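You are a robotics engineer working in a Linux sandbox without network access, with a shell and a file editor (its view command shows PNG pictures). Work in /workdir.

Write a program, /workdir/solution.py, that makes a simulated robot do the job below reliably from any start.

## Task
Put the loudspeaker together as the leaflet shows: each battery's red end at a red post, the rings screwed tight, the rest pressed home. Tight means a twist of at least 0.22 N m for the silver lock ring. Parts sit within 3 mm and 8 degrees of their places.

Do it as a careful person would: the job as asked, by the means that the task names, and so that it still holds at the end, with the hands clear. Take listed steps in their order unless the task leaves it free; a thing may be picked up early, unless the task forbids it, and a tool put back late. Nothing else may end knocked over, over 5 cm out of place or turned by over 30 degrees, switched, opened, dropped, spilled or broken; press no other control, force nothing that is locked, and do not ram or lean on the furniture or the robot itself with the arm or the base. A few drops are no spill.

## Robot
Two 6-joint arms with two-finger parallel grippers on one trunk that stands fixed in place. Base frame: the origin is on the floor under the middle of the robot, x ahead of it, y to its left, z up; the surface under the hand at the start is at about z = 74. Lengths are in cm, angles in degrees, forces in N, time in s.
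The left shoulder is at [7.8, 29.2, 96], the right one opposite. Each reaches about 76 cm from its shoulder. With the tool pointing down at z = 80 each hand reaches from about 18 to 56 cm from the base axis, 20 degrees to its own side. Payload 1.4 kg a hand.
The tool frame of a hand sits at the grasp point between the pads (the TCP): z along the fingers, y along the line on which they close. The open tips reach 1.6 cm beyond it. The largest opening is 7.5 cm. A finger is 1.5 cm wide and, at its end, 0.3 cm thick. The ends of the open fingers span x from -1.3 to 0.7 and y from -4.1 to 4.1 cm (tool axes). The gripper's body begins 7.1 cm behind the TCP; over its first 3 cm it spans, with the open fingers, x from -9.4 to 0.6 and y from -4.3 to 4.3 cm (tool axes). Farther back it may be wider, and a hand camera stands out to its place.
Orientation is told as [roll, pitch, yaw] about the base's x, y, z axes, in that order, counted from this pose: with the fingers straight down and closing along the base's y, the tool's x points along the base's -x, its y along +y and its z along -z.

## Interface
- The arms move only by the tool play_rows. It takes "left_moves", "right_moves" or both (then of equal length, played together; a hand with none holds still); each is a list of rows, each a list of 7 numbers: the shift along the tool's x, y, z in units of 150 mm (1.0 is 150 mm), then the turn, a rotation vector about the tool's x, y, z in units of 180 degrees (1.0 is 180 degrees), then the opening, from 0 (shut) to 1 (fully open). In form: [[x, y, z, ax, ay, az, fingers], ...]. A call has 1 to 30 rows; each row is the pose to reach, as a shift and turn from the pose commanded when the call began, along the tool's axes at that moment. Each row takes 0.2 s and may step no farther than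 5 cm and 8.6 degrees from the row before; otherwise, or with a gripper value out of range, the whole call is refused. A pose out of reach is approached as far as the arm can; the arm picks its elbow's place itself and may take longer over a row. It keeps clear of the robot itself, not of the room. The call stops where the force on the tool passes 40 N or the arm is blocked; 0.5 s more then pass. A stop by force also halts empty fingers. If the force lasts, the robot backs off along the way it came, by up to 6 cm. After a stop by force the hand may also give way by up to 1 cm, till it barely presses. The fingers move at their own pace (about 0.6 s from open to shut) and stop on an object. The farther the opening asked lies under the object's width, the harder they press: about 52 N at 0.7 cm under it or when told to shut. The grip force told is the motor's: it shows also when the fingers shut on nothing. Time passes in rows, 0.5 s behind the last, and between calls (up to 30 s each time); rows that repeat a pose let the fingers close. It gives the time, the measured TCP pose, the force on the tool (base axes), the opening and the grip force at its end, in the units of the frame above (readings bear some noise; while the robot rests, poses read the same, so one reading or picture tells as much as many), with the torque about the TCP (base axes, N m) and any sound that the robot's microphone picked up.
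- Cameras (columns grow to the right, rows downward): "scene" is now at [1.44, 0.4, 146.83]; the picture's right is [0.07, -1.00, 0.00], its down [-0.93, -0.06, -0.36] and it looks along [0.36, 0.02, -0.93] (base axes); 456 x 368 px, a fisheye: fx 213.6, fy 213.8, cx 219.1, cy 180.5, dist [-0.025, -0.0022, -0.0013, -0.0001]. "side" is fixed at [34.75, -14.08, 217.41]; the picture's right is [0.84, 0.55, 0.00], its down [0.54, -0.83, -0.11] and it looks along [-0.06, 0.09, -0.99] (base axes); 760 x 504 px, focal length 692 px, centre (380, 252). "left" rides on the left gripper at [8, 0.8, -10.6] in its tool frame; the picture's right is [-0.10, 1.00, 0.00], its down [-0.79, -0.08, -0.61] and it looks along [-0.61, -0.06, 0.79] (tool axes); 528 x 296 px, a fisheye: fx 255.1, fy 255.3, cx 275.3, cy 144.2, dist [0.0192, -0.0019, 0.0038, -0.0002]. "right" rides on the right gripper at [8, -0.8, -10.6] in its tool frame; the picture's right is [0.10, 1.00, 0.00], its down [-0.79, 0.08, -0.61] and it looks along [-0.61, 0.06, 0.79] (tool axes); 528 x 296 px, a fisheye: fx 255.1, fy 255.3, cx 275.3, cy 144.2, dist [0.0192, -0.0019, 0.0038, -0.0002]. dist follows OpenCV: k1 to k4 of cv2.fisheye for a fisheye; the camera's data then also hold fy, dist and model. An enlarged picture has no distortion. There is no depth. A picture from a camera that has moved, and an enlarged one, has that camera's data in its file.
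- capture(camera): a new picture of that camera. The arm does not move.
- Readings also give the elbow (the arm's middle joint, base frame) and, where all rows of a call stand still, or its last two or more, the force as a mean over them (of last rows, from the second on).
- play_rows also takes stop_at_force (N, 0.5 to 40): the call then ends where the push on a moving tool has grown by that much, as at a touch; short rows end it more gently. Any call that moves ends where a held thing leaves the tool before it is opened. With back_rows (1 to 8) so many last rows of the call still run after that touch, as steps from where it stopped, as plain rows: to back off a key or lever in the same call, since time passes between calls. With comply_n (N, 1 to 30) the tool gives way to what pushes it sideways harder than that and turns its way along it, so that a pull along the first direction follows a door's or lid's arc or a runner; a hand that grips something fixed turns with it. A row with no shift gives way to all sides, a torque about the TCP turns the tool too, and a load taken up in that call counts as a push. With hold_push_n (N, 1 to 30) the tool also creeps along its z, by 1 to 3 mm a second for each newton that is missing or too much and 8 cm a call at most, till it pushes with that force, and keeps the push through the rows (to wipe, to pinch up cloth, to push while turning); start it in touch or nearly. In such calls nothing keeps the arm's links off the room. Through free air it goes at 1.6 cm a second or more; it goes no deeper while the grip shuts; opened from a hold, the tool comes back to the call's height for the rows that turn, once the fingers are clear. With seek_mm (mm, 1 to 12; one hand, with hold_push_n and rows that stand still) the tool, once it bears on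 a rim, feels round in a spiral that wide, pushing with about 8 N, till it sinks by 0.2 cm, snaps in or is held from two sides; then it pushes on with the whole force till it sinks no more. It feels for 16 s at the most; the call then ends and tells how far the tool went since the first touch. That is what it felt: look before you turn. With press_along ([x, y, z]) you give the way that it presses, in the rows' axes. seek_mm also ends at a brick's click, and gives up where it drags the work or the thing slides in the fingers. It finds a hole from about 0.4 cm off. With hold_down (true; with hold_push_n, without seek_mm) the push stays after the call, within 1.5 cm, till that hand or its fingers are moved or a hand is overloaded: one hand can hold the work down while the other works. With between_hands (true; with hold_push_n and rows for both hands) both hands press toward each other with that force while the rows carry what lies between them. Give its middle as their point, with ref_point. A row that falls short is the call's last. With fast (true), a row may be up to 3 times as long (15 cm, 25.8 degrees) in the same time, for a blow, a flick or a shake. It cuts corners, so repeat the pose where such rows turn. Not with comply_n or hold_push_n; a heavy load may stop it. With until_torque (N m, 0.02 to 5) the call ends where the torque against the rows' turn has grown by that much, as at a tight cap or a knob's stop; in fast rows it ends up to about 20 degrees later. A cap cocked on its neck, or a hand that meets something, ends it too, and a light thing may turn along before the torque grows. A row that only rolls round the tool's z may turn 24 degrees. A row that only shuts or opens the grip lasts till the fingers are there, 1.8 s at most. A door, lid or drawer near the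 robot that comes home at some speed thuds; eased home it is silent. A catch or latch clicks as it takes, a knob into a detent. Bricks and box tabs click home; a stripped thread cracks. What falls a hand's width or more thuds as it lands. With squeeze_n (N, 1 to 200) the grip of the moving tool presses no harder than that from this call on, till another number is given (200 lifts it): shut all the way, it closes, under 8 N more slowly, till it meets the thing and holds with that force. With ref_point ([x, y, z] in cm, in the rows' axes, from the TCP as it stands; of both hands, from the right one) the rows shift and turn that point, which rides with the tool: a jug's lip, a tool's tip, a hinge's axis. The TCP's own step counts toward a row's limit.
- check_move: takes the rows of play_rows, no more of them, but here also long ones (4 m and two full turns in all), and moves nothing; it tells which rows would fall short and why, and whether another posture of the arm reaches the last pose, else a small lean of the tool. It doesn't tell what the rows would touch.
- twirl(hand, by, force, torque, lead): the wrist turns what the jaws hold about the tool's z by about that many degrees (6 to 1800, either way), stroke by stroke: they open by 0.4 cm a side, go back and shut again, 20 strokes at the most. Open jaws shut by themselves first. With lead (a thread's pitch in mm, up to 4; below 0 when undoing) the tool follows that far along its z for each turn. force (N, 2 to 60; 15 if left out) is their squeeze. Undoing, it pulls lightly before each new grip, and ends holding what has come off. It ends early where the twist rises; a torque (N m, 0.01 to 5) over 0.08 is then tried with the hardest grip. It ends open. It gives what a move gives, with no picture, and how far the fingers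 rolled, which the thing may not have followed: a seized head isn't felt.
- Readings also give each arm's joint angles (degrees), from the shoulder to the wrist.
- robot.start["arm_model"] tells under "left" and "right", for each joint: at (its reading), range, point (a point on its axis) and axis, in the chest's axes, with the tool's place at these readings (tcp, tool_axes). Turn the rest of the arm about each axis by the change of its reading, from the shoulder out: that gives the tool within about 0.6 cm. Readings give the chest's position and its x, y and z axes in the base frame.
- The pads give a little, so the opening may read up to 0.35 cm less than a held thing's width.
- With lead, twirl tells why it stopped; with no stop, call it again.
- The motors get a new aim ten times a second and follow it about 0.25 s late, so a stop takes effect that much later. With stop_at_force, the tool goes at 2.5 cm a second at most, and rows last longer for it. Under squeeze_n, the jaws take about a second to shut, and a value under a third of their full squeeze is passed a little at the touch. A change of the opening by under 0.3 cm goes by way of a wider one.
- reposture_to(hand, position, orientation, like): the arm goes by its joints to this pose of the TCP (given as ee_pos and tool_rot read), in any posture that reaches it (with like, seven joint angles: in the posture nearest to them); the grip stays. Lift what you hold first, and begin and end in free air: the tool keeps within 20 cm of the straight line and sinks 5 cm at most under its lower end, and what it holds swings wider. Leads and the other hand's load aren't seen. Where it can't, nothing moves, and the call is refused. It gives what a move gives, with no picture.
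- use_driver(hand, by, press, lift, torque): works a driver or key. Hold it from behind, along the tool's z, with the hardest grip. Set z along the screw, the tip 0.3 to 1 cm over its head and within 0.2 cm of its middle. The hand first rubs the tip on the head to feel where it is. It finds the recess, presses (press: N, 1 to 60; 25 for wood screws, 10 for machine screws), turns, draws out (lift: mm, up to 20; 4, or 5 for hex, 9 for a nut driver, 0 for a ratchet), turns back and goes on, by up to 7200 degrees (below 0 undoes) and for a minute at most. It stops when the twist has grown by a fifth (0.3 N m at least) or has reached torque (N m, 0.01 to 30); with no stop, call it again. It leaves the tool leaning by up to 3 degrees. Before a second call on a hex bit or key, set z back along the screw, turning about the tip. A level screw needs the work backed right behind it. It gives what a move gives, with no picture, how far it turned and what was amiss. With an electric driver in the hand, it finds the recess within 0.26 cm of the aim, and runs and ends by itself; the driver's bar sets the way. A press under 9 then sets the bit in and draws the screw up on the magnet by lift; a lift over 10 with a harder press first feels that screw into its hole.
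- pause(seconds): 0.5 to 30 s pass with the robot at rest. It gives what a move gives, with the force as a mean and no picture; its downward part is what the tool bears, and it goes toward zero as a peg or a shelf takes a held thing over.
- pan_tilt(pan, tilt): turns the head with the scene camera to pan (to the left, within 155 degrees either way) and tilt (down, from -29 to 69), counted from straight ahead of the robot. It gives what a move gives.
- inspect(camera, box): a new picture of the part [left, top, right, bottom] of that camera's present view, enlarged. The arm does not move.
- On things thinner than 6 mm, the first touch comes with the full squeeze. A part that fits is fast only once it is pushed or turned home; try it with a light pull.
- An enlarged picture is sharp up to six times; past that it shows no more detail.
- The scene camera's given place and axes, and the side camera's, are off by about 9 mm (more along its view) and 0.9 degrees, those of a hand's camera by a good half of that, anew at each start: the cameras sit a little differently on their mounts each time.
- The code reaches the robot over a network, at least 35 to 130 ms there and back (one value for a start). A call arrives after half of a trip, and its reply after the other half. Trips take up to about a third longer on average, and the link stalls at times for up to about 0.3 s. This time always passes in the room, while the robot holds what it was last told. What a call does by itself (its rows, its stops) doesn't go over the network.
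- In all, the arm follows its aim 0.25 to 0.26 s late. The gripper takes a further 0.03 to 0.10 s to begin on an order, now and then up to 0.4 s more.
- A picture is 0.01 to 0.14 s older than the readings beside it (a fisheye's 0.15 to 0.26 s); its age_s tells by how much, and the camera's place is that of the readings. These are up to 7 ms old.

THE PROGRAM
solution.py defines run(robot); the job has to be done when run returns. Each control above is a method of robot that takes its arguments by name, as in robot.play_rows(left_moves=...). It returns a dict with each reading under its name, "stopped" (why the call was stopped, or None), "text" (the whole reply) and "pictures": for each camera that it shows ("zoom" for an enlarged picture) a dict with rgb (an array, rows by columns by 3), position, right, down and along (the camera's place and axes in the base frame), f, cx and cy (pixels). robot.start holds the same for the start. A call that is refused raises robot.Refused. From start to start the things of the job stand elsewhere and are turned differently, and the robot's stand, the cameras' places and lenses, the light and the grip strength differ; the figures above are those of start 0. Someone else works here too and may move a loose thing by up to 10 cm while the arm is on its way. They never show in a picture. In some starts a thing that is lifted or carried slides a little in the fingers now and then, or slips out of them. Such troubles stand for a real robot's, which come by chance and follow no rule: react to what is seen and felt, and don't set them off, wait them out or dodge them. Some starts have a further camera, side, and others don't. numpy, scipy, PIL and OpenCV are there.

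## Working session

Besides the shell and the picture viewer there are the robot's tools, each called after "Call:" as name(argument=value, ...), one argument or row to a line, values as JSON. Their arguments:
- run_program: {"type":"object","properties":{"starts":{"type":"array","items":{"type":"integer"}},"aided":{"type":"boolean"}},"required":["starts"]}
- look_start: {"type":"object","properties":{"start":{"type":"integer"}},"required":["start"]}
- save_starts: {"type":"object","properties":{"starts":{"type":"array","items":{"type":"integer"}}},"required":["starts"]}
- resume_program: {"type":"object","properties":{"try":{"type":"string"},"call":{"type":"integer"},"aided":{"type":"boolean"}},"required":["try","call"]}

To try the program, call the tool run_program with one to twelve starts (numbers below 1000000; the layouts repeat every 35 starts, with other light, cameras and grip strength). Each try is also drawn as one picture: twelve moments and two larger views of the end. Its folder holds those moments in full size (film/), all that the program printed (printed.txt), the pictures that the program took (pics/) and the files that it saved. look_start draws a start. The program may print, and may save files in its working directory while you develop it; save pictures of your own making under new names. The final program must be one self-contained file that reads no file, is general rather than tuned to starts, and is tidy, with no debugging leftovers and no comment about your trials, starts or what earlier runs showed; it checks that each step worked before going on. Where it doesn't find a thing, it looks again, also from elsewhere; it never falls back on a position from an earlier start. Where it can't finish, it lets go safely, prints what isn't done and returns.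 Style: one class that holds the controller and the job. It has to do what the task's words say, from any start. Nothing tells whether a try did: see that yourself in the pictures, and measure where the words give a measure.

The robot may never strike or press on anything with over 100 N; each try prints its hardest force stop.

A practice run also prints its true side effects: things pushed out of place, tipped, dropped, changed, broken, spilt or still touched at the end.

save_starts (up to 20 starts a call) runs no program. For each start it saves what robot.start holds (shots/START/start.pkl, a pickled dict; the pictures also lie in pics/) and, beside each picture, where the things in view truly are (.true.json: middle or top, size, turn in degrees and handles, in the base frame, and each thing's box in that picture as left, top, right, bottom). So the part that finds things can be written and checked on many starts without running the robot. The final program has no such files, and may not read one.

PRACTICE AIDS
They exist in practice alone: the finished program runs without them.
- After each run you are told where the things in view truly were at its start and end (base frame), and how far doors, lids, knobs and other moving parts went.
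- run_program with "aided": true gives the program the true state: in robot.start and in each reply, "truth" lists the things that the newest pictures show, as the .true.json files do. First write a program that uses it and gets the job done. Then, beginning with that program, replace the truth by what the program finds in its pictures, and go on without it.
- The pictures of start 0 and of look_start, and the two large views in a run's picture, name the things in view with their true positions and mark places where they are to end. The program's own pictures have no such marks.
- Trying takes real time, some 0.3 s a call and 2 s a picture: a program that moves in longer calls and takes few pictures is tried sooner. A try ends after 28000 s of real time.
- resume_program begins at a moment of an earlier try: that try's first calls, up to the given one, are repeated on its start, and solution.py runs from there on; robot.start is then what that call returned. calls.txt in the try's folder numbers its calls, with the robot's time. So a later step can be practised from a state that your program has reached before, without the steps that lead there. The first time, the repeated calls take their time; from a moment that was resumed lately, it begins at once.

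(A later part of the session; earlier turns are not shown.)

```bash
cd /workdir; cat src/50_controller.py
```

```text
# ---------------------------------------------------------------- the controller and the job

ROW_UNITS = np.repeat([15, np.pi], 3)


class Setback(Exception):
    """A step did not work out; the job looks again and tries anew."""


def read_pose(reply, hand):
    pose = shift(reply[hand + '_ee_pos'])
    pose[:3, :3] = Rotation.from_euler('xyz', reply[hand + '_tool_rot'], degrees=True).as_matrix()
    return pose @ TOOL_DOWN


def new_arm(hand, start):
    pose, lens = read_pose(start, hand), start['pictures'][hand]
    return Record(name=hand, lens=lens, mount=inverse(pose) @ view_of(lens).pose, command=pose, unchecked=np.inf,
                  joints=read_joints(start, hand), told=start[hand + '_joint angles'], way=np.ones(6, int), extra_lead=np.zeros((2, 6)),
                  errors=np.zeros(len(ERROR_SPREAD)), doubt=np.diag(ERROR_SPREAD ** 2),
                  opening=7.5, width=7.5, held=None, parked=False, gains=np.ones(3, np.float32))


def lead_of(arm, joints, way):
    """How far the command has to be ahead of joints that move in these directions."""
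    return way * friction(joints) + arm.extra_lead[(way + 1) // 2, range(6)]


def learn_lead(arm, goal, moved):
    """Corrects the leads of the joints that moved by what they fell short of a goal."""
    arm.extra_lead[(arm.way + 1) // 2, range(6)] += moved * LEARNING * (goal - arm.joints).clip(-0.6, 0.6)
    arm.extra_lead = arm.extra_lead.clip(-1, 1)


def idle_aim(arm):
    """The command under which no joint strains against its friction."""
    return arm.joints + arm.extra_lead.mean(0)


def new_thing(kind, pose, spread=None):
    """A thing on the bench: loose with the covariance of its pose, or else seated.  `grip` is its pose in a hand."""
    return Record(kind=kind, pose=pose, spread=spread, seated=spread is None, grip=None, width=0.0, snapped=False,
                  twists=[])


class Assembler:
    def __init__(self, robot):
        self.robot = robot
        self.arms = [new_arm(hand, robot.start) for hand in SIDES]
        self.ground = np.full(MAP_SIZE, MAT, np.float32)
        self.maps = relief(self.ground, [])
        self.head = self.case = None
        self.things, self.steps, self.doubted = [], [], []
        self.sounds, self.clock = '', 0.0
        self.chance = np.random.default_rng(0)

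    # ------------------------------------------------------------ moving

    def note(self, reply):
        """Takes the readings of a reply into the state of both arms."""
        for arm in self.arms:
            joints = read_joints(reply, arm.name)
            travel, arm.joints = np.abs(joints - arm.joints).sum(), joints
            keep = np.ones(len(ERROR_SPREAD))
            keep[REMAINDER] = np.exp(-(travel / 50) ** 2 - 0.02 * min(travel, 1))
            arm.errors *= keep
            arm.doubt = arm.doubt * np.outer(keep, keep) + np.diag((1 - keep ** 2) * ERROR_SPREAD ** 2)
            arm.width, arm.told = reply[arm.name + '_width'], reply[arm.name + '_joint angles']
            if reply['stopped']:
                arm.command, arm.unchecked = read_pose(reply, arm.name), np.inf
        self.sounds, self.clock = self.sounds + str(reply.get('heard') or ''), reply['t']
        return reply

    def send(self, arm, commands, openings=None, **options):
        """Plays commanded poses, dividing long steps.  Tells whether they all ran."""
        steps, last = [], arm.command
        for pose, opening in zip(commands, openings or [arm.opening] * len(commands)):
            distance, degrees = apart(last, pose)
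            count = int(max(distance / 4.8, degrees / 8.2)) + 1
            steps += [(between(last, pose, (k + 1) / count), opening) for k in range(count)]
            last = pose
        while steps:
            rows = []
            while steps and len(rows) < 30:
                row = untwist(inverse(arm.command) @ steps[0][0]) / ROW_UNITS
                if rows and (length(row[3:]) > 0.9 or length(row[3:] - rows[-1][3:6]) > 8.5 / 180):
                    break
                last, arm.opening = steps.pop(0)
                rows.append([*row.tolist(), min(max(float(arm.opening) / 7.5, 0.0), 1.0)])
            arm.command, arm.unchecked = last, arm.unchecked + 1
            reply = self.note(self.robot.play_rows(**{arm.name + '_moves': rows}, **options))
            if reply['stopped'] or 'out of reach' in reply['text']:
                arm.command, arm.unchecked = read_pose(reply, arm.name), np.inf
                return False
        return True

    def aim(self, arm, aims, openings=None, **options):
        """Commands joint angles, one set a row."""
        if not self.send(arm, forward(arm.name, np.array(aims)), openings, **options):
            raise Setback('the arm was stopped')

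    def drive(self, arm, path, rest=2, free=True):
        """Takes the joints through readings, leading each by its friction, which it learns in free air."""
        aim, at, run = idle_aim(arm), arm.joints, np.zeros(6)
        aims = []
        for goal in path:
            moving = np.abs(goal - at) > 0.03
            way = np.where(moving, np.sign(goal - at), arm.way).astype(int)
            run = run * (way == arm.way) + moving * np.abs(goal - at)
            arm.way, at = way, np.where(moving, goal, at)
            aim = np.where(moving, at + lead_of(arm, at, way), aim)
            aims.append(aim)
        arm.parked = False
        self.aim(arm, aims + aims[-1:] * rest)
        if free:
            learn_lead(arm, at, run > 0.8 * RUN_UP)

    def follow(self, arm, path, rest=2, free=True):
        """Takes the true tool through poses."""
        self.drive(arm, [read_joints_for(arm, pose) for pose in path], rest, free)

    def line(self, arm, goal, speed):
        """Poses from the tool's present one straight to `goal`, at so many cm a second."""
        start = true_tool(arm)
        distance, degrees = apart(start, goal)
        count = int(max(distance, degrees / 4) / (0.2 * speed)) + 1
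        return [between(start, goal, (k + 1) / count) for k in range(count)]

    def stroke(self, arm, step):
        """Turns some joints by small angles.  They back off first, since a joint at rest sticks."""
        moving, goal = step != 0, arm.joints + step
        effects = joint_effects(arm, true_tool(arm)[:3, 3])
        arm.way = np.where(moving & (np.abs(effects[2]) > 0.03), -np.sign(effects[2]), arm.way).astype(int)
        aim = np.where(moving, goal + lead_of(arm, goal, arm.way), idle_aim(arm))
        back = aim - moving * arm.way * (1.3 * (2 * friction(goal) + RUN_UP) + (step * arm.way).clip(0) / 2)
        self.aim(arm, [back, aim, aim])
        learn_lead(arm, goal, moving)

    def settle(self, arm, goal, across, upward, degrees=1.5, point=(0, 0, 1.5), tries=6):
        """Brings a point of the tool to rest at its place in `goal`, within the given tolerances.

        Sideways the aim is the arc on which the shoulder alone would lower the point.
        """
        if apart(true_tool(arm), goal)[0] > 0.9 or apart(true_tool(arm), goal)[1] > 3.5:
            self.follow(arm, self.line(arm, goal, 3.0))
        for attempt in range(tries + 1):
            tool = true_tool(arm)
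            effects = joint_effects(arm, apply(tool, point))
            scale = np.diag(1 / np.r_[across, across, upward, np.radians(np.broadcast_to(degrees, 3))])
            scale[:2, 2] = -effects[:2, 1] / effects[2, 1] / across
            miss, effects = scale @ motion_between(point, tool, goal), scale @ effects
            worst = max(length(miss[:2]), abs(miss[2]), length(miss[3:]))
            if worst < 1 + attempt / 10 or attempt == tries:
                return attempt
            self.stroke(arm, fewest_joints(effects, miss))

    def lower(self, arm, depth):
        """Lets the tool down by the shoulder alone, so that the other joints keep their aim."""
        step = -np.eye(6)[1] * depth / joint_effects(arm, true_tool(arm)[:3, 3])[2, 1]
        self.drive(arm, [arm.joints + step * share for share in (0.4, 0.7, 1)], rest=1, free=False)

    def bear(self, arm, goal, point, force, depth=0.0, sways=((0, 0, 0),) * 3):
        """Pushes a point of the tool down its line in `goal`: by `depth`, and by winding up the soft joints.

        Each sway is a row with a sideways force and a torque about the vertical added.
        Gives the height of the point over its place in `goal`.
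        """
        height = (apply(true_tool(arm), point) - apply(goal, point))[2]
        pose = shift(0, 0, height - depth) @ goal
        step, effects = read_joints_for(arm, pose) - arm.joints, joint_effects(arm, apply(pose, point))
        back, forth = (lead_of(arm, arm.joints, np.full(6, way)) for way in (-1, 1))
        aims = []
        for x, y, torque in sways:
            push = step + np.degrees(np.array([x / 100, y / 100, -force / 100, 0, 0, torque]) @ effects) / STIFFNESS
            aims.append(idle_aim(arm) + push + (forth - back) / 2 * np.tanh(2 * push / friction(arm.joints)))
        self.aim(arm, [(solve_joints(arm.name, arm.command) + aims[0]) / 2] + aims[1:])
        return (apply(true_tool(arm), point) - apply(goal, point))[2] + GIVE * force

    def ease(self, arm):
        """Takes all push off the tool where it stands."""
        command = forward(arm.name, idle_aim(arm))
        self.send(arm, [between(arm.command, command, share) for share in (0.35, 0.7, 1, 1)])

    def raised(self, arm, pose, lift):
        """A pose so much higher, drawn in toward the shoulder as far as the arm needs for that."""
        inward = unit((pose[:3, 3] - [6, 30 * SIDES[arm.name], 0]) * [-1, -1, 0])
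        for pull in np.arange(0, 15, 0.5):
            higher = shift(lift * Z + pull * inward) @ pose
            if true_joints_for(arm, higher)[2] - max(arm.errors[2], 0) > JOINT_LOW[2] + 4:
                break
        return higher

    def travel(self, arm, goal):
        """Takes the hand, and what it holds, over everything in the way to a pose."""
        self.renew_command(arm)
        start, end = true_joints(arm), true_joints_for(arm, goal)
        shares = np.linspace(0, 1, int(np.abs(end - start).max() / 4.5) + 2)
        poses = shift(arm.errors[BASE]) @ forward(arm.name, start + np.outer(shares, end - start))
        points = np.vstack(gripper_points(0.0, round(arm.width, 0)))
        if arm.held:
            points = np.vstack([points, apply(arm.held.grip, shape_of(arm.held.kind).specks)])
        needed = poses[:, 2, 3] - gaps(self.maps[-1], poses, points)
        needed = ndimage.maximum_filter1d(needed, 3)
        needed = np.minimum(np.maximum.accumulate(needed), np.maximum.accumulate(needed[::-1])[::-1])
        path = [self.raised(arm, pose, max(0, height - pose[2, 3])) for pose, height in zip(poses, needed)]
        rise = self.line(arm, path[0], 10) + path[:1] if needed[0] > poses[0, 2, 3] + 0.3 else []
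        count = int(apart(path[-1], goal)[0] / 1.5) + 1
        sink = [between(path[-1], goal, k / count) for k in range(count + 1)]
        arm.extra_lead *= np.exp(-np.abs(end - start).sum() / 150)
        self.follow(arm, rise + path[1:] + sink)

    def renew_command(self, arm):
        """Sets the commanded pose outright after a stop or many calls, since rows only add to it."""
        if arm.unchecked > 12:
            angles = Rotation.from_matrix((arm.command @ TOOL_DOWN)[:3, :3]).as_euler('xyz', degrees=True)
            try:
                reply = self.robot.reposture_to(hand=arm.name, position=arm.command[:3, 3].tolist(),
                                                orientation=angles.tolist(), like=list(arm.told))
            except self.robot.Refused:
                return
            arm.unchecked = 0
            self.note(reply)

    def set_jaws(self, arm, *openings, **options):
        for _ in range(3):
            if self.send(arm, [arm.command] * (len(openings) + 1), [*openings, openings[-1]], **options):
                return

    def snap_heard(self):
        return self.sounds.rfind('snap') > self.sounds.rfind('pop')

    def park(self, arm):
        if not arm.parked:
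            side = SIDES[arm.name]
            self.travel(arm, shift(23, 42 * side, 97) @ tool_attitude(30 * side, 0))
            arm.parked = True

    def engage(self, arm):
        """Clears the table of the other arm."""
        for other in self.arms:
            if other is not arm:
                self.park(other)

    def withdraw(self, arm, distance):
        """Takes the hand straight away from what it touched."""
        tool = true_tool(arm)
        goal = self.raised(arm, shift(distance * way_out(tool)) @ tool, 0)
        self.follow(arm, self.line(arm, goal, 4.0), rest=1)

    def remap(self, without=None):
        """Makes the height maps anew.  Round a thing that is left out, the ground counts as no lower than its foot."""
        ground = self.ground.copy()
        if without and without.grip is None and not without.seated:
            row, column = map(int, cells_of(middle_of(without)))
            near = ground[max(row - 40, 0):row + 40, max(column - 40, 0):column + 40]
            np.maximum(near, min(apply(without.pose, shape_of(without.kind).points)[:, 2].min(), MAT), near)
        self.maps = relief(ground, [t for t in self.things if t is not without and t.grip is None])

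    # ------------------------------------------------------------ looking with the hands

    def hand_view(self, arm, point, radius):
        """An enlarged picture round a point, in the tool's frame and with the gripper masked."""
        local = apply(inverse(true_tool(arm) @ arm.mount), point)
        box = zoom_box(arm.lens, local, np.arctan(radius / length(local)), 88)
        view = seen_from(view_of(self.robot.inspect(camera=arm.name, box=box)['pictures']['zoom']), arm.mount)
        view.image *= arm.gains
        mask_convex(view, gripper_pieces(arm.width), 3)
        return view

    def calibrate_mount(self, arm, opening):
        """Finds where the camera sits on the hand from the outline of the fingers."""
        self.set_jaws(arm, opening)
        view = self.hand_view(arm, true_tool(arm)[:3, 3], 4.8)
        view.usable[:] = 1
        edges = finger_edges(arm.width)
        guesses = [shift(unit(arm.mount[:3, 3]) * d) for d in np.arange(-2, 2.1, 0.5)]
        fits = [fit_pose(view, lambda eye: edges, guess, covariance(0.6, 0.5), 0.2, prior=np.eye(4))
                for guess in search_pose(view, lambda eye: edges, guesses, (0, 0, 0), 4, 1.5, 0.05)[:3]]
        fit = max(fits, key=lambda fit: fit.merit)
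        if fit.support > 0.75:
            arm.mount = inverse(fit.pose) @ arm.mount
        return fit.support > 0.75

    def hand_spread(self, arm, point):
        effects = error_effects(arm, point)
        return effects @ arm.doubt @ effects.T + covariance(0.03, 0.1)

    def absorb(self, arm, fit, expected, pivot, spread):
        """Shares what a fit differs from the expected pose between the arm's errors and the thing's pose."""
        point = apply(expected, pivot)
        effects, total = error_effects(arm, point), self.hand_spread(arm, point) + spread
        relative = inverse(true_tool(arm)) @ fit.pose
        gain = arm.doubt @ effects.T
        arm.errors = arm.errors - gain @ np.linalg.solve(total, motion_between(pivot, expected, fit.pose))
        arm.doubt = arm.doubt - gain @ fit.information @ np.linalg.inv(np.eye(6) + total @ fit.information) @ gain.T
        if not spread.any():
            arm.errors[REMAINDER] += motion_between((0, 0, 0), true_tool(arm), expected @ inverse(relative))
        return true_tool(arm) @ relative

    def fix_on_kit(self, arm, view, point):
        """Corrects the hand's pose by where the picture shows the case and what is seated in it."""
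        view = seen_from(view, view.pose)
        if arm.held:
            mask_convex(view, [apply(arm.held.grip, shape_of(arm.held.kind).specks)], 4)
        view.pose = true_tool(arm) @ arm.mount
        eye, into = view.pose[:3, 3], inverse(self.case.pose)
        bodies, screens = ([(shape_of(t.kind), into @ t.pose) for t in self.things
                            if t.grip is None and t.seated == seated] for seated in (True, False))
        edges_at, pivot = edge_source(bodies, screens), apply(into, point)
        spread = self.hand_spread(arm, point)
        doubt = np.sqrt(np.trace(spread[:3, :3]))
        fit = fit_pose(view, edges_at, self.case.pose, spread, min(0.1 + doubt, 0.4), pivot)
        if fit.support < 0.78 or doubt > 0.5:
            guesses = [shift(point + unit(eye - point) * d) @ turn(eye - point, a) @ shift(-point) @ self.case.pose
                       for a in np.array([0, -1, 1, -2, 2]) * min(2 * doubt, 3) for d in np.array([0, -1, 1]) * min(doubt, 1.2)]
            starts = search_pose(view, edges_at, guesses, pivot, 13, min(1 + 2 * doubt, 5), 0.15)[:3]
            fit = max(fit, best_fit(view, edges_at, [fit.pose, *starts], spread, 0.3, pivot, self.case.pose),
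                      key=lambda fit: fit.merit)
        if fit.support < 0.58:
            return False
        self.absorb(arm, fit, self.case.pose, pivot, np.zeros((6, 6)))
        return True

    def locate_hand(self, arm, view, point):
        if not self.fix_on_kit(arm, view, point):
            raise Setback('the case is not recognised')

    def calibrate(self, arm):
        """Learns an arm's errors from a few looks at the case."""
        if not any(self.calibrate_mount(arm, opening) for opening in (4.0, 2.5, 5.5)):
            print(f'The {arm.name} fingers are not recognised; trusting the place given for the camera.')
        middle, side = self.case.pose[:3, 3], SIDES[arm.name]
        for ahead, aside, yaw, tilt in (-6, 3, 10, 35), (-9, 12, -30, 15), (-7, 8, -70, 30):
            self.travel(arm, self.raised(arm, shift(middle + [ahead, aside * side, 12]) @ tool_attitude(yaw * side, tilt), 0))
            view = self.hand_view(arm, middle, 13)
            if self.fix_on_kit(arm, view, middle):
                arm.gains = arm.gains * balance(seen_from(view, true_tool(arm) @ arm.mount), self.case.pose) ** 0.7
        self.park(arm)

    def fit_in_hand(self, arm, view, search):
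        thing, shape = arm.held, shape_of(arm.held.kind)
        edges_at, pivot = edge_source([(shape, np.eye(4))], backdrop=AIR), apply(inverse(thing.grip), Z)
        spread = covariance((0.15, 0.08, 0.15), (2, 4, 3))
        fit = fit_pose(view, edges_at, thing.grip, spread, 0.15, pivot)
        if search and fit.support < 0.75:
            guesses = [thing.grip] + [shift(Z) @ turn(axis, degrees) @ shift(-Z) @ thing.grip
                                      for axis, steps in ((Y, (8, 16, 26, 38)), (Z, (8, 16, 26)), (X, (10, 20)))
                                      for step in steps for degrees in (-step, step)]
            starts = search_pose(view, edges_at, guesses, pivot, min(shape.radius, 7), 1.0, 0.06)[:3]
            fit = best_fit(view, edges_at, [fit.pose, *starts], spread * 4, 0.15, pivot, thing.grip, 0.75)
        return fit

    def fix_in_hand(self, arm):
        """Measures how the held part sits in the fingers."""
        thing, shape = arm.held, shape_of(arm.held.kind)
        if arm.width < thing.width - 0.6:
            raise Setback(f'the {thing.kind} is not in the hand')
        view = self.hand_view(arm, apply(true_tool(arm) @ thing.grip, shape.middle), shape.radius + 0.6)
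        fit = self.fit_in_hand(arm, view, True)
        if fit.support < 0.42:
            raise Setback(f'the {thing.kind} does not sit in the fingers as it should')
        thing.grip = fit.pose

    def fix_on_thing(self, arm, thing, anew=False):
        """Measures where a loose part lies before the hand; `anew` also tries the other ways it might lie."""
        kind, shape, point = thing.kind, shape_of(thing.kind), middle_of(thing)
        total = self.hand_spread(arm, point) + thing.spread
        doubt = min(np.sqrt(np.trace(total[:3, :3])), 1.2)
        view = self.hand_view(arm, point, shape.radius + 1 + 2 * doubt)
        view.pose = true_tool(arm) @ arm.mount
        others, sight = [t for t in self.things if t.seated], unit(point - view.pose[:3, 3])

        def refined(starts, prior, spread):
            fit = best_fit(view, part_edges(kind, starts[0], others), starts, spread, 0.2, shape.middle, prior, 0.75)
            fit.merit -= oddness(kind, fit.pose)
            return judged(view, kind, fit)

        starts = [thing.pose]
        if anew or doubt > 0.3:
            poses = [shift(sight * doubt * step) @ thing.pose for step in (0, -0.6, 0.6, -1.3, 1.3)]
            starts += likely_poses(view, kind, poses, 1 + 2 * doubt, others, 1)
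        fit = refined(starts, thing.pose, total)
        if anew and fit.merit < 0.85:
            centre = apply(fit.pose, shape.middle) if fit.merit > 0.4 else point
            poses = [shift(centre) @ pose for pose in resting_poses(kind)] + leanings(kind, fit.pose, min(18, 60 / shape.radius))
            for pose in likely_poses(view, kind, poses, 1 + 2 * doubt, others, 3):
                prior = shift(point - apply(pose, shape.middle)) @ pose
                other = refined([pose], prior, total + covariance(0.3, 8))
                if other.merit > fit.merit + 0.03:
                    fit, thing.pose, thing.spread = other, prior, covariance(0.5, 10)
        if anew and len(PARTS[kind].rests) > 2:
            prior = turned_over(kind, thing.pose)
            other = refined([turned_over(kind, fit.pose)], prior, total + covariance(0.1, 3))
            if evidence(other) > evidence(fit):
                fit, thing.pose = other, prior
        if fit.merit < 0.42:
            self.doubted.append((kind, point))
            raise Setback(f'the {kind} is not where it was')
        thing.pose = self.absorb(arm, fit, thing.pose, shape.middle, thing.spread)
        thing.spread = np.linalg.inv(np.linalg.inv(thing.spread) + fit.information) + covariance(0.05, 0.5)
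```

```bash
cd /workdir; cat src/55_survey.py src/70_job.py
```

```text
    # ------------------------------------------------------------ looking with the head

    def head_view(self, point, radius):
        """An enlarged picture round a point, with the robot's own platform masked."""
        head = self.head
        local = apply(inverse(head.correction @ view_of(head.lens).pose), point)
        box = zoom_box(head.lens, local, radius / length(local), 76)
        view = view_of(self.robot.inspect(camera='scene', box=box)['pictures']['zoom'])
        view.image *= head.gains
        view.pose = head.correction @ view.pose
        mask_convex(view, [PLATFORM], 6)
        return view

    def find_case(self):
        """Finds the case, and corrects the head camera so that the case stands level on the mat."""
        self.note(self.robot.pan_tilt(pan=0, tilt=60))
        lens = self.robot.capture(camera='scene')['pictures']['scene']
        self.head = head = Record(lens=lens, correction=np.eye(4), gains=np.ones(3, np.float32))
        image, seen = plan_view([self.head_view((50, 0, MAT), 36)])
        dark = seen & (image.max(2) < 0.55 * np.median(image.max(2)[seen]))
        edges_at = edge_source([(shape_of('case'), np.eye(4))])
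        for point in peaks(cv2.blur(dark.astype(np.float32), (int(22 / STEP), int(6 / STEP))), 3, 3):
            view, middle = self.head_view(point, 16), shift(point[0], point[1], MAT)
            guesses = [middle @ shift(0, 0, rise) @ turn(Z, yaw) for rise in (0, -2, 2) for yaw in range(-12, 13, 2)]
            spread = covariance((3, 3, 1.5), (0.9, 0.9, 6))
            fit = max((fit_pose(view, edges_at, guess, spread, 0.35, prior=middle) for guess in
                       search_pose(view, edges_at, guesses, (0, 0, 0), 13, 4, 0.15)[:4]), key=lambda fit: fit.merit)
            if fit.support > 0.65:
                pose = shift(*fit.pose[:2, 3], MAT) @ turn(Z, heading(fit.pose[:3, 0]))
                head.correction, head.gains = pose @ inverse(fit.pose), balance(view, fit.pose)
                self.case = new_thing('case', pose)
                self.things = [self.case]
                return
        raise Setback('the case is not found')

    def bench_views(self):
        return [self.head_view(apply(self.case.pose, (-6, y, 0)), 21) for y in (-30, 0, 30)]

    def missing(self, kind):
        return len(PARTS[kind].seats) - sum(thing.kind == kind for thing in self.things)

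    def search(self, views, kind, on_case=False):
        """Fits of the parts of a kind that some views show on the bench or on the case."""
        shape, heights = shape_of(kind), self.resting_heights()
        views = [seen_from(view, view.pose) for view in views]
        screens = [thing for thing in self.things if on_case and thing.seated and thing.kind != kind]
        for view in views:
            mask_convex(view, [apply(thing.pose, shape_of(thing.kind).specks) for thing in self.things
                               if not any(thing is screen for screen in screens)], 2)
        if on_case:
            places = apply(self.case.pose, [(0, y, 3.5) for y in np.arange(-10.5, 11, 3.5)])
        else:
            ahead, aside, _ = np.moveaxis(apply(inverse(self.case.pose), PLAN_GRID), -1, 0)
            allowed = (self.ground[cells_of(PLAN_GRID)] < MAT + 4) & (ahead > TABLE_EDGE) & (np.abs(aside) < 48)
            places = likely_places(views, kind, allowed)
        fits = []
        for rank, place in enumerate(places):
            view = max(views, key=lambda view: inset(view, place))
            if inset(view, place) > 0 and sum(fit.merit > 0.78 for fit in fits) < self.missing(kind):
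                fit = recognise(view, kind, place, 2.8 if on_case else 1.0 + 0.4 * shape.radius, heights, screens)
                fit.middle = apply(fit.pose, shape.middle)
                doubts = sum(name == kind and length(point - fit.middle) < 2 for name, point in self.doubted)
                fit.merit -= min(0.17 * doubts, 0.35) + (0.08 if on_case else 0.015 * max(0, rank - 1))
                fit.level = unevenness(kind, fit.pose, widened(heights, 1.0)) < 0.3
                twins = [other for other in fits if length(other.middle - fit.middle) < 2]
                fits = [other for other in fits if length(other.middle - fit.middle) >= 2]
                fits.append(max([fit, *twins], key=lambda fit: fit.merit))
        return fits

    def adopt(self, kind, fits, doubt=0.0):
        """Adds the best of some fits to the known things."""
        for fit in sorted(fits, key=lambda fit: -fit.merit)[:self.missing(kind)]:
            if fit.merit > 0.5:
                tilt = 1.5 if fit.level else 8
                self.things.append(new_thing(kind, fit.pose, covariance(doubt + 0.1 + 0.05 * tilt, (tilt, tilt, 4))))

    def search_bench(self, views, kinds=CLEAREST_FIRST, wanted=None):
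        """Finds the missing parts on the bench; a wanted kind that is not plainly there also on the case."""
        for kind in kinds:
            if self.missing(kind):
                fits = self.search(views, kind)
                if kind == wanted and sum(fit.merit > 0.72 for fit in fits) < self.missing(kind):
                    fits += self.search([self.head_view(self.case.pose[:3, 3], 15)], kind, on_case=True)
                self.adopt(kind, fits)

    def still_there(self, views, thing):
        view = max(views, key=lambda view: inset(view, middle_of(thing)))
        edges_at = part_edges(thing.kind, thing.pose, [self.case])
        fit = fit_pose(view, edges_at, thing.pose, covariance(0.15, 2), 0.2, shape_of(thing.kind).middle)
        return judged(view, thing.kind, fit).merit > 0.6

    def survey(self, wanted):
        """Looks anew at where the loose parts lie, and ever harder for a wanted kind."""
        views = self.bench_views()
        self.things = [thing for thing in self.things
                       if thing.seated or (thing.kind != wanted and self.still_there(views, thing))]
        self.search_bench(views, wanted=wanted)
        if not self.loose(wanted):
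            self.things = [thing for thing in self.things if thing.seated]
            self.search_bench(views, (wanted, *CLEAREST_FIRST))
        self.remap()
        if not self.loose(wanted):
            self.search_with_hands(wanted)
        if not self.loose(wanted):
            self.doubted = []

    def search_with_hands(self, kind):
        """Looks for a part from the arms' side, where the head may not see it."""
        for arm in self.arms:
            self.engage(arm)
            side = SIDES[arm.name]
            for ahead, aside in (-18, 30), (-18, 8), (0, 4), (2, 24):
                point = apply(self.case.pose, (ahead, aside * side, 0))
                bearing, tilt = heading(point - [6, 30 * side, 0]), np.interp(point[0], (25, 60), (25, 40))
                goal = shift(max(point[0] - 3, 30), point[1], MAT + 15) @ tool_attitude(bearing / 2, tilt)
                self.travel(arm, self.raised(arm, goal, 0))
                view = self.hand_view(arm, point, 20)
                view.pose = true_tool(arm) @ arm.mount
                self.adopt(kind, self.search([view], kind, on_case=ahead == 0), 0.5)
                if self.loose(kind):
                    self.remap()
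                    return

    def forget(self, thing):
        self.things = [other for other in self.things if other is not thing]

    def loose(self, kind):
        return [thing for thing in self.things if thing.kind == kind and not thing.seated]

    def battery_seat(self, view, seat):
        """A battery's seat, turned so that its red end points to the bay's red post."""
        middle = apply(seat, shape_of('battery').middle)
        red = colour_maps(view.image, False)[RED]
        post = box_corners((-0.4, 0.4), (-0.15, 0.15), (0.0, 0.5))
        ahead, behind = (sample(red, project(view, middle + way * 3.4 * seat[:3, 2] + filled(post, 0.1))[None]).mean()
                         for way in (1, -1))
        return seat if ahead >= behind else shift(middle) @ turn(Z, 180) @ shift(-middle) @ seat

    def resting_heights(self):
        """The heights of the bench and the assembly, without their narrow ridges."""
        heights = self.ground.copy()
        for thing in self.things:
            if thing.seated:
                points = apply(thing.pose, shape_of(thing.kind).skin)
                np.maximum.at(heights, cells_of(points), points[:, 2])
        return -widened(-heights, 0.25)

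    # ------------------------------------------------------------ the job

    def prepare(self):
        """Clears the view, finds the case and the parts, and calibrates the arms."""
        for arm in self.arms:
            self.park(arm)
        self.find_case()
        case, views = self.case.pose, self.bench_views()
        self.ground = ground_map(case, leaflet_foot(views, case))
        self.steps = [(kind, case @ seat) for kind, spec in PARTS.items() for seat in spec.seats]
        self.steps = [(kind, self.battery_seat(views[1], seat) if kind == 'battery' else seat) for kind, seat in self.steps]
        self.search_bench(views)
        self.remap()
        for arm in self.arms:
            self.calibrate(arm)

    def fetch_early(self):
        """Lays those parts nearer that the growing assembly would shut off."""
        for attempt in range(6):
            behind = [thing for thing in self.things if not thing.seated and apply(inverse(self.case.pose), middle_of(thing))[0] > 2]
            plans = [self.fetch_plan(thing, 0.3 * attempt) for thing in behind if self.shut_off_later(thing)]
            plan = min(plans, key=lambda plan: plan.cost, default=None)
            if not plan or not np.isfinite(plan.cost):
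                return
            try:
                if self.pick(plan):
                    self.lay_down(plan.arm)
            except Setback as setback:
                print(f'Setback: {setback}.')
                self.clear_hands()
                self.survey(plan.thing.kind)

    def done(self, kind, seat):
        return any(thing.seated and thing.kind == kind and deviation(kind, thing.pose, seat)[0] < 1 for thing in self.things)

    def lying_in(self, kind, seat):
        """The part, if any, that is in a seat but not yet made fast."""
        return next((thing for thing in self.loose(kind) if nearly_seated(kind, thing.pose, seat)), None)

    def bring(self, kind, seat, whim):
        """Takes a loose part, by stopovers if need be, to its seat and lets it go there."""
        for _ in range(6):
            plan = self.pick(self.choose(kind, seat, whim))
            if plan and plan.final:
                seat = self.insert(plan.arm, seat, plan.place)
                self.release(plan.arm)
                return plan.thing, plan.arm
            if plan and plan.place is None:
                self.lay_down(plan.arm)
            elif plan:
                self.put_down(plan.arm, plan.place)
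        raise Setback(f'the {kind} cannot be brought to its place')

    def secure(self, thing, seat, arm=None):
        """Presses or screws home a part that lies in its seat, and checks that it sits right."""
        kind, spec = thing.kind, PARTS[thing.kind]
        if kind != 'battery':
            seat = min(seat @ spec.spins, key=lambda spun: apart(spun, thing.pose)[1])
        if not arm:
            points = apply(seat, shape_of(kind).points)
            above = np.r_[points[:, :2].mean(0), points[:, 2].max() + 1.5]
            arm = self.hover(thing, seat, press(apply(inverse(seat), above), 4.0)).arm
        aside, high, tilt = self.measure_seated(arm, thing, seat)
        if not thing.snapped and (aside > 0.6 or tilt > 20 or high > max(spec.entry, 0.5)):
            raise Setback(f'the {kind} is not in its place')
        if kind == 'ring' and not thing.snapped:
            aside, high, tilt = self.measure_seated(self.screw_tight(thing, seat), thing, seat)
        for count, spot in enumerate(list(spec.presses) * 2):
            if not thing.snapped and (count < len(spec.presses) or high > 0.12):
                aside, high, tilt = self.measure_seated(self.press_home(thing, seat, spot), thing, seat)
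        if not thing.snapped and (aside > 0.28 or tilt > 6 or high > 0.25):
            raise Setback(f'the {kind} does not sit right')
        thing.pose, thing.seated = seat, True
        self.remap()

    def let_go(self, arm):
        """Frees a hand after a setback.  A part that is in its seat stays there; another is laid down."""
        thing = arm.held
        self.ease(arm)
        if thing and arm.width < max(thing.width - 0.9, 0.15):
            self.forget(thing)
            arm.held = thing = None
        if thing:
            pose = true_tool(arm) @ thing.grip
            offs = [deviation(kind, pose, seat) for kind, seat in self.steps if kind == thing.kind]
            if any(aside < 0.4 and high < PARTS[thing.kind].snug for aside, high, _ in offs):
                return self.release(arm)
        elif not arm.parked:
            self.set_jaws(arm, min(arm.width + 0.5, 7.5))
        if not arm.parked:
            self.withdraw(arm, 3.0)
        if thing:
            self.lay_down(arm)

    def clear_hands(self):
        """Empties and parks both arms, trying again if that is itself interrupted."""
        for arm in sorted(self.arms, key=lambda arm: arm.parked) * 3:
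            try:
                if arm.held or not arm.parked:
                    self.let_go(arm)
                    self.park(arm)
            except Setback as setback:
                print(f'While clearing the {arm.name} hand: {setback}.')

    def fit_part(self, kind, seat):
        """One step of the leaflet.  After each setback it looks anew and tries again."""
        tries_in_seat = 0
        for attempt in range(14):
            if self.clock > PATIENCE:
                break
            try:
                if attempt or not self.loose(kind):
                    self.clear_hands()
                    if not self.lying_in(kind, seat):
                        self.survey(kind)
                thing, arm = self.lying_in(kind, seat), None
                tries_in_seat += bool(thing)
                if not thing or (tries_in_seat % 4 == 0 and kind != 'ring'):
                    thing, arm = self.bring(kind, seat, 0.7 * min(attempt, 3))
                return self.secure(thing, seat, arm)
            except Setback as setback:
                print(f'Setback: {setback}.')
        raise Setback(f'giving up on the {kind}')

    def inspect_speaker(self):
        """Checks with the head camera that all outer parts still sit in place.  Tells whether they do."""
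        self.clear_hands()
        view, sound = self.head_view(self.case.pose[:3, 3], 14), True
        for thing in [thing for thing in self.things if thing.kind not in ('case', 'battery', 'board', 'woofer')]:
            edges_at = part_edges(thing.kind, thing.pose, [other for other in self.things if other is not thing])
            fit = fit_pose(view, edges_at, thing.pose, covariance(0.15, 2), 0.2, shape_of(thing.kind).middle)
            if fit.support < 0.35 and thing.kind not in ('baffle', 'ring'):
                self.forget(thing)
                sound = False
        return sound

    def assemble(self):
        try:
            self.prepare()
            self.fetch_early()
            for _ in range(3):
                for kind, seat in self.steps:
                    if not self.done(kind, seat):
                        self.fit_part(kind, seat)
                if self.inspect_speaker():
                    break
        except Setback as setback:
            print(f'Stopping: {setback}.')
        self.clear_hands()
        undone = [kind for kind, seat in self.steps if not self.done(kind, seat)] if self.steps else list(PARTS)
        print(f'Not done: {", ".join(undone)}.' if undone else 'The loudspeaker is assembled.')


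def run(robot):
    Assembler(robot).assemble()
```

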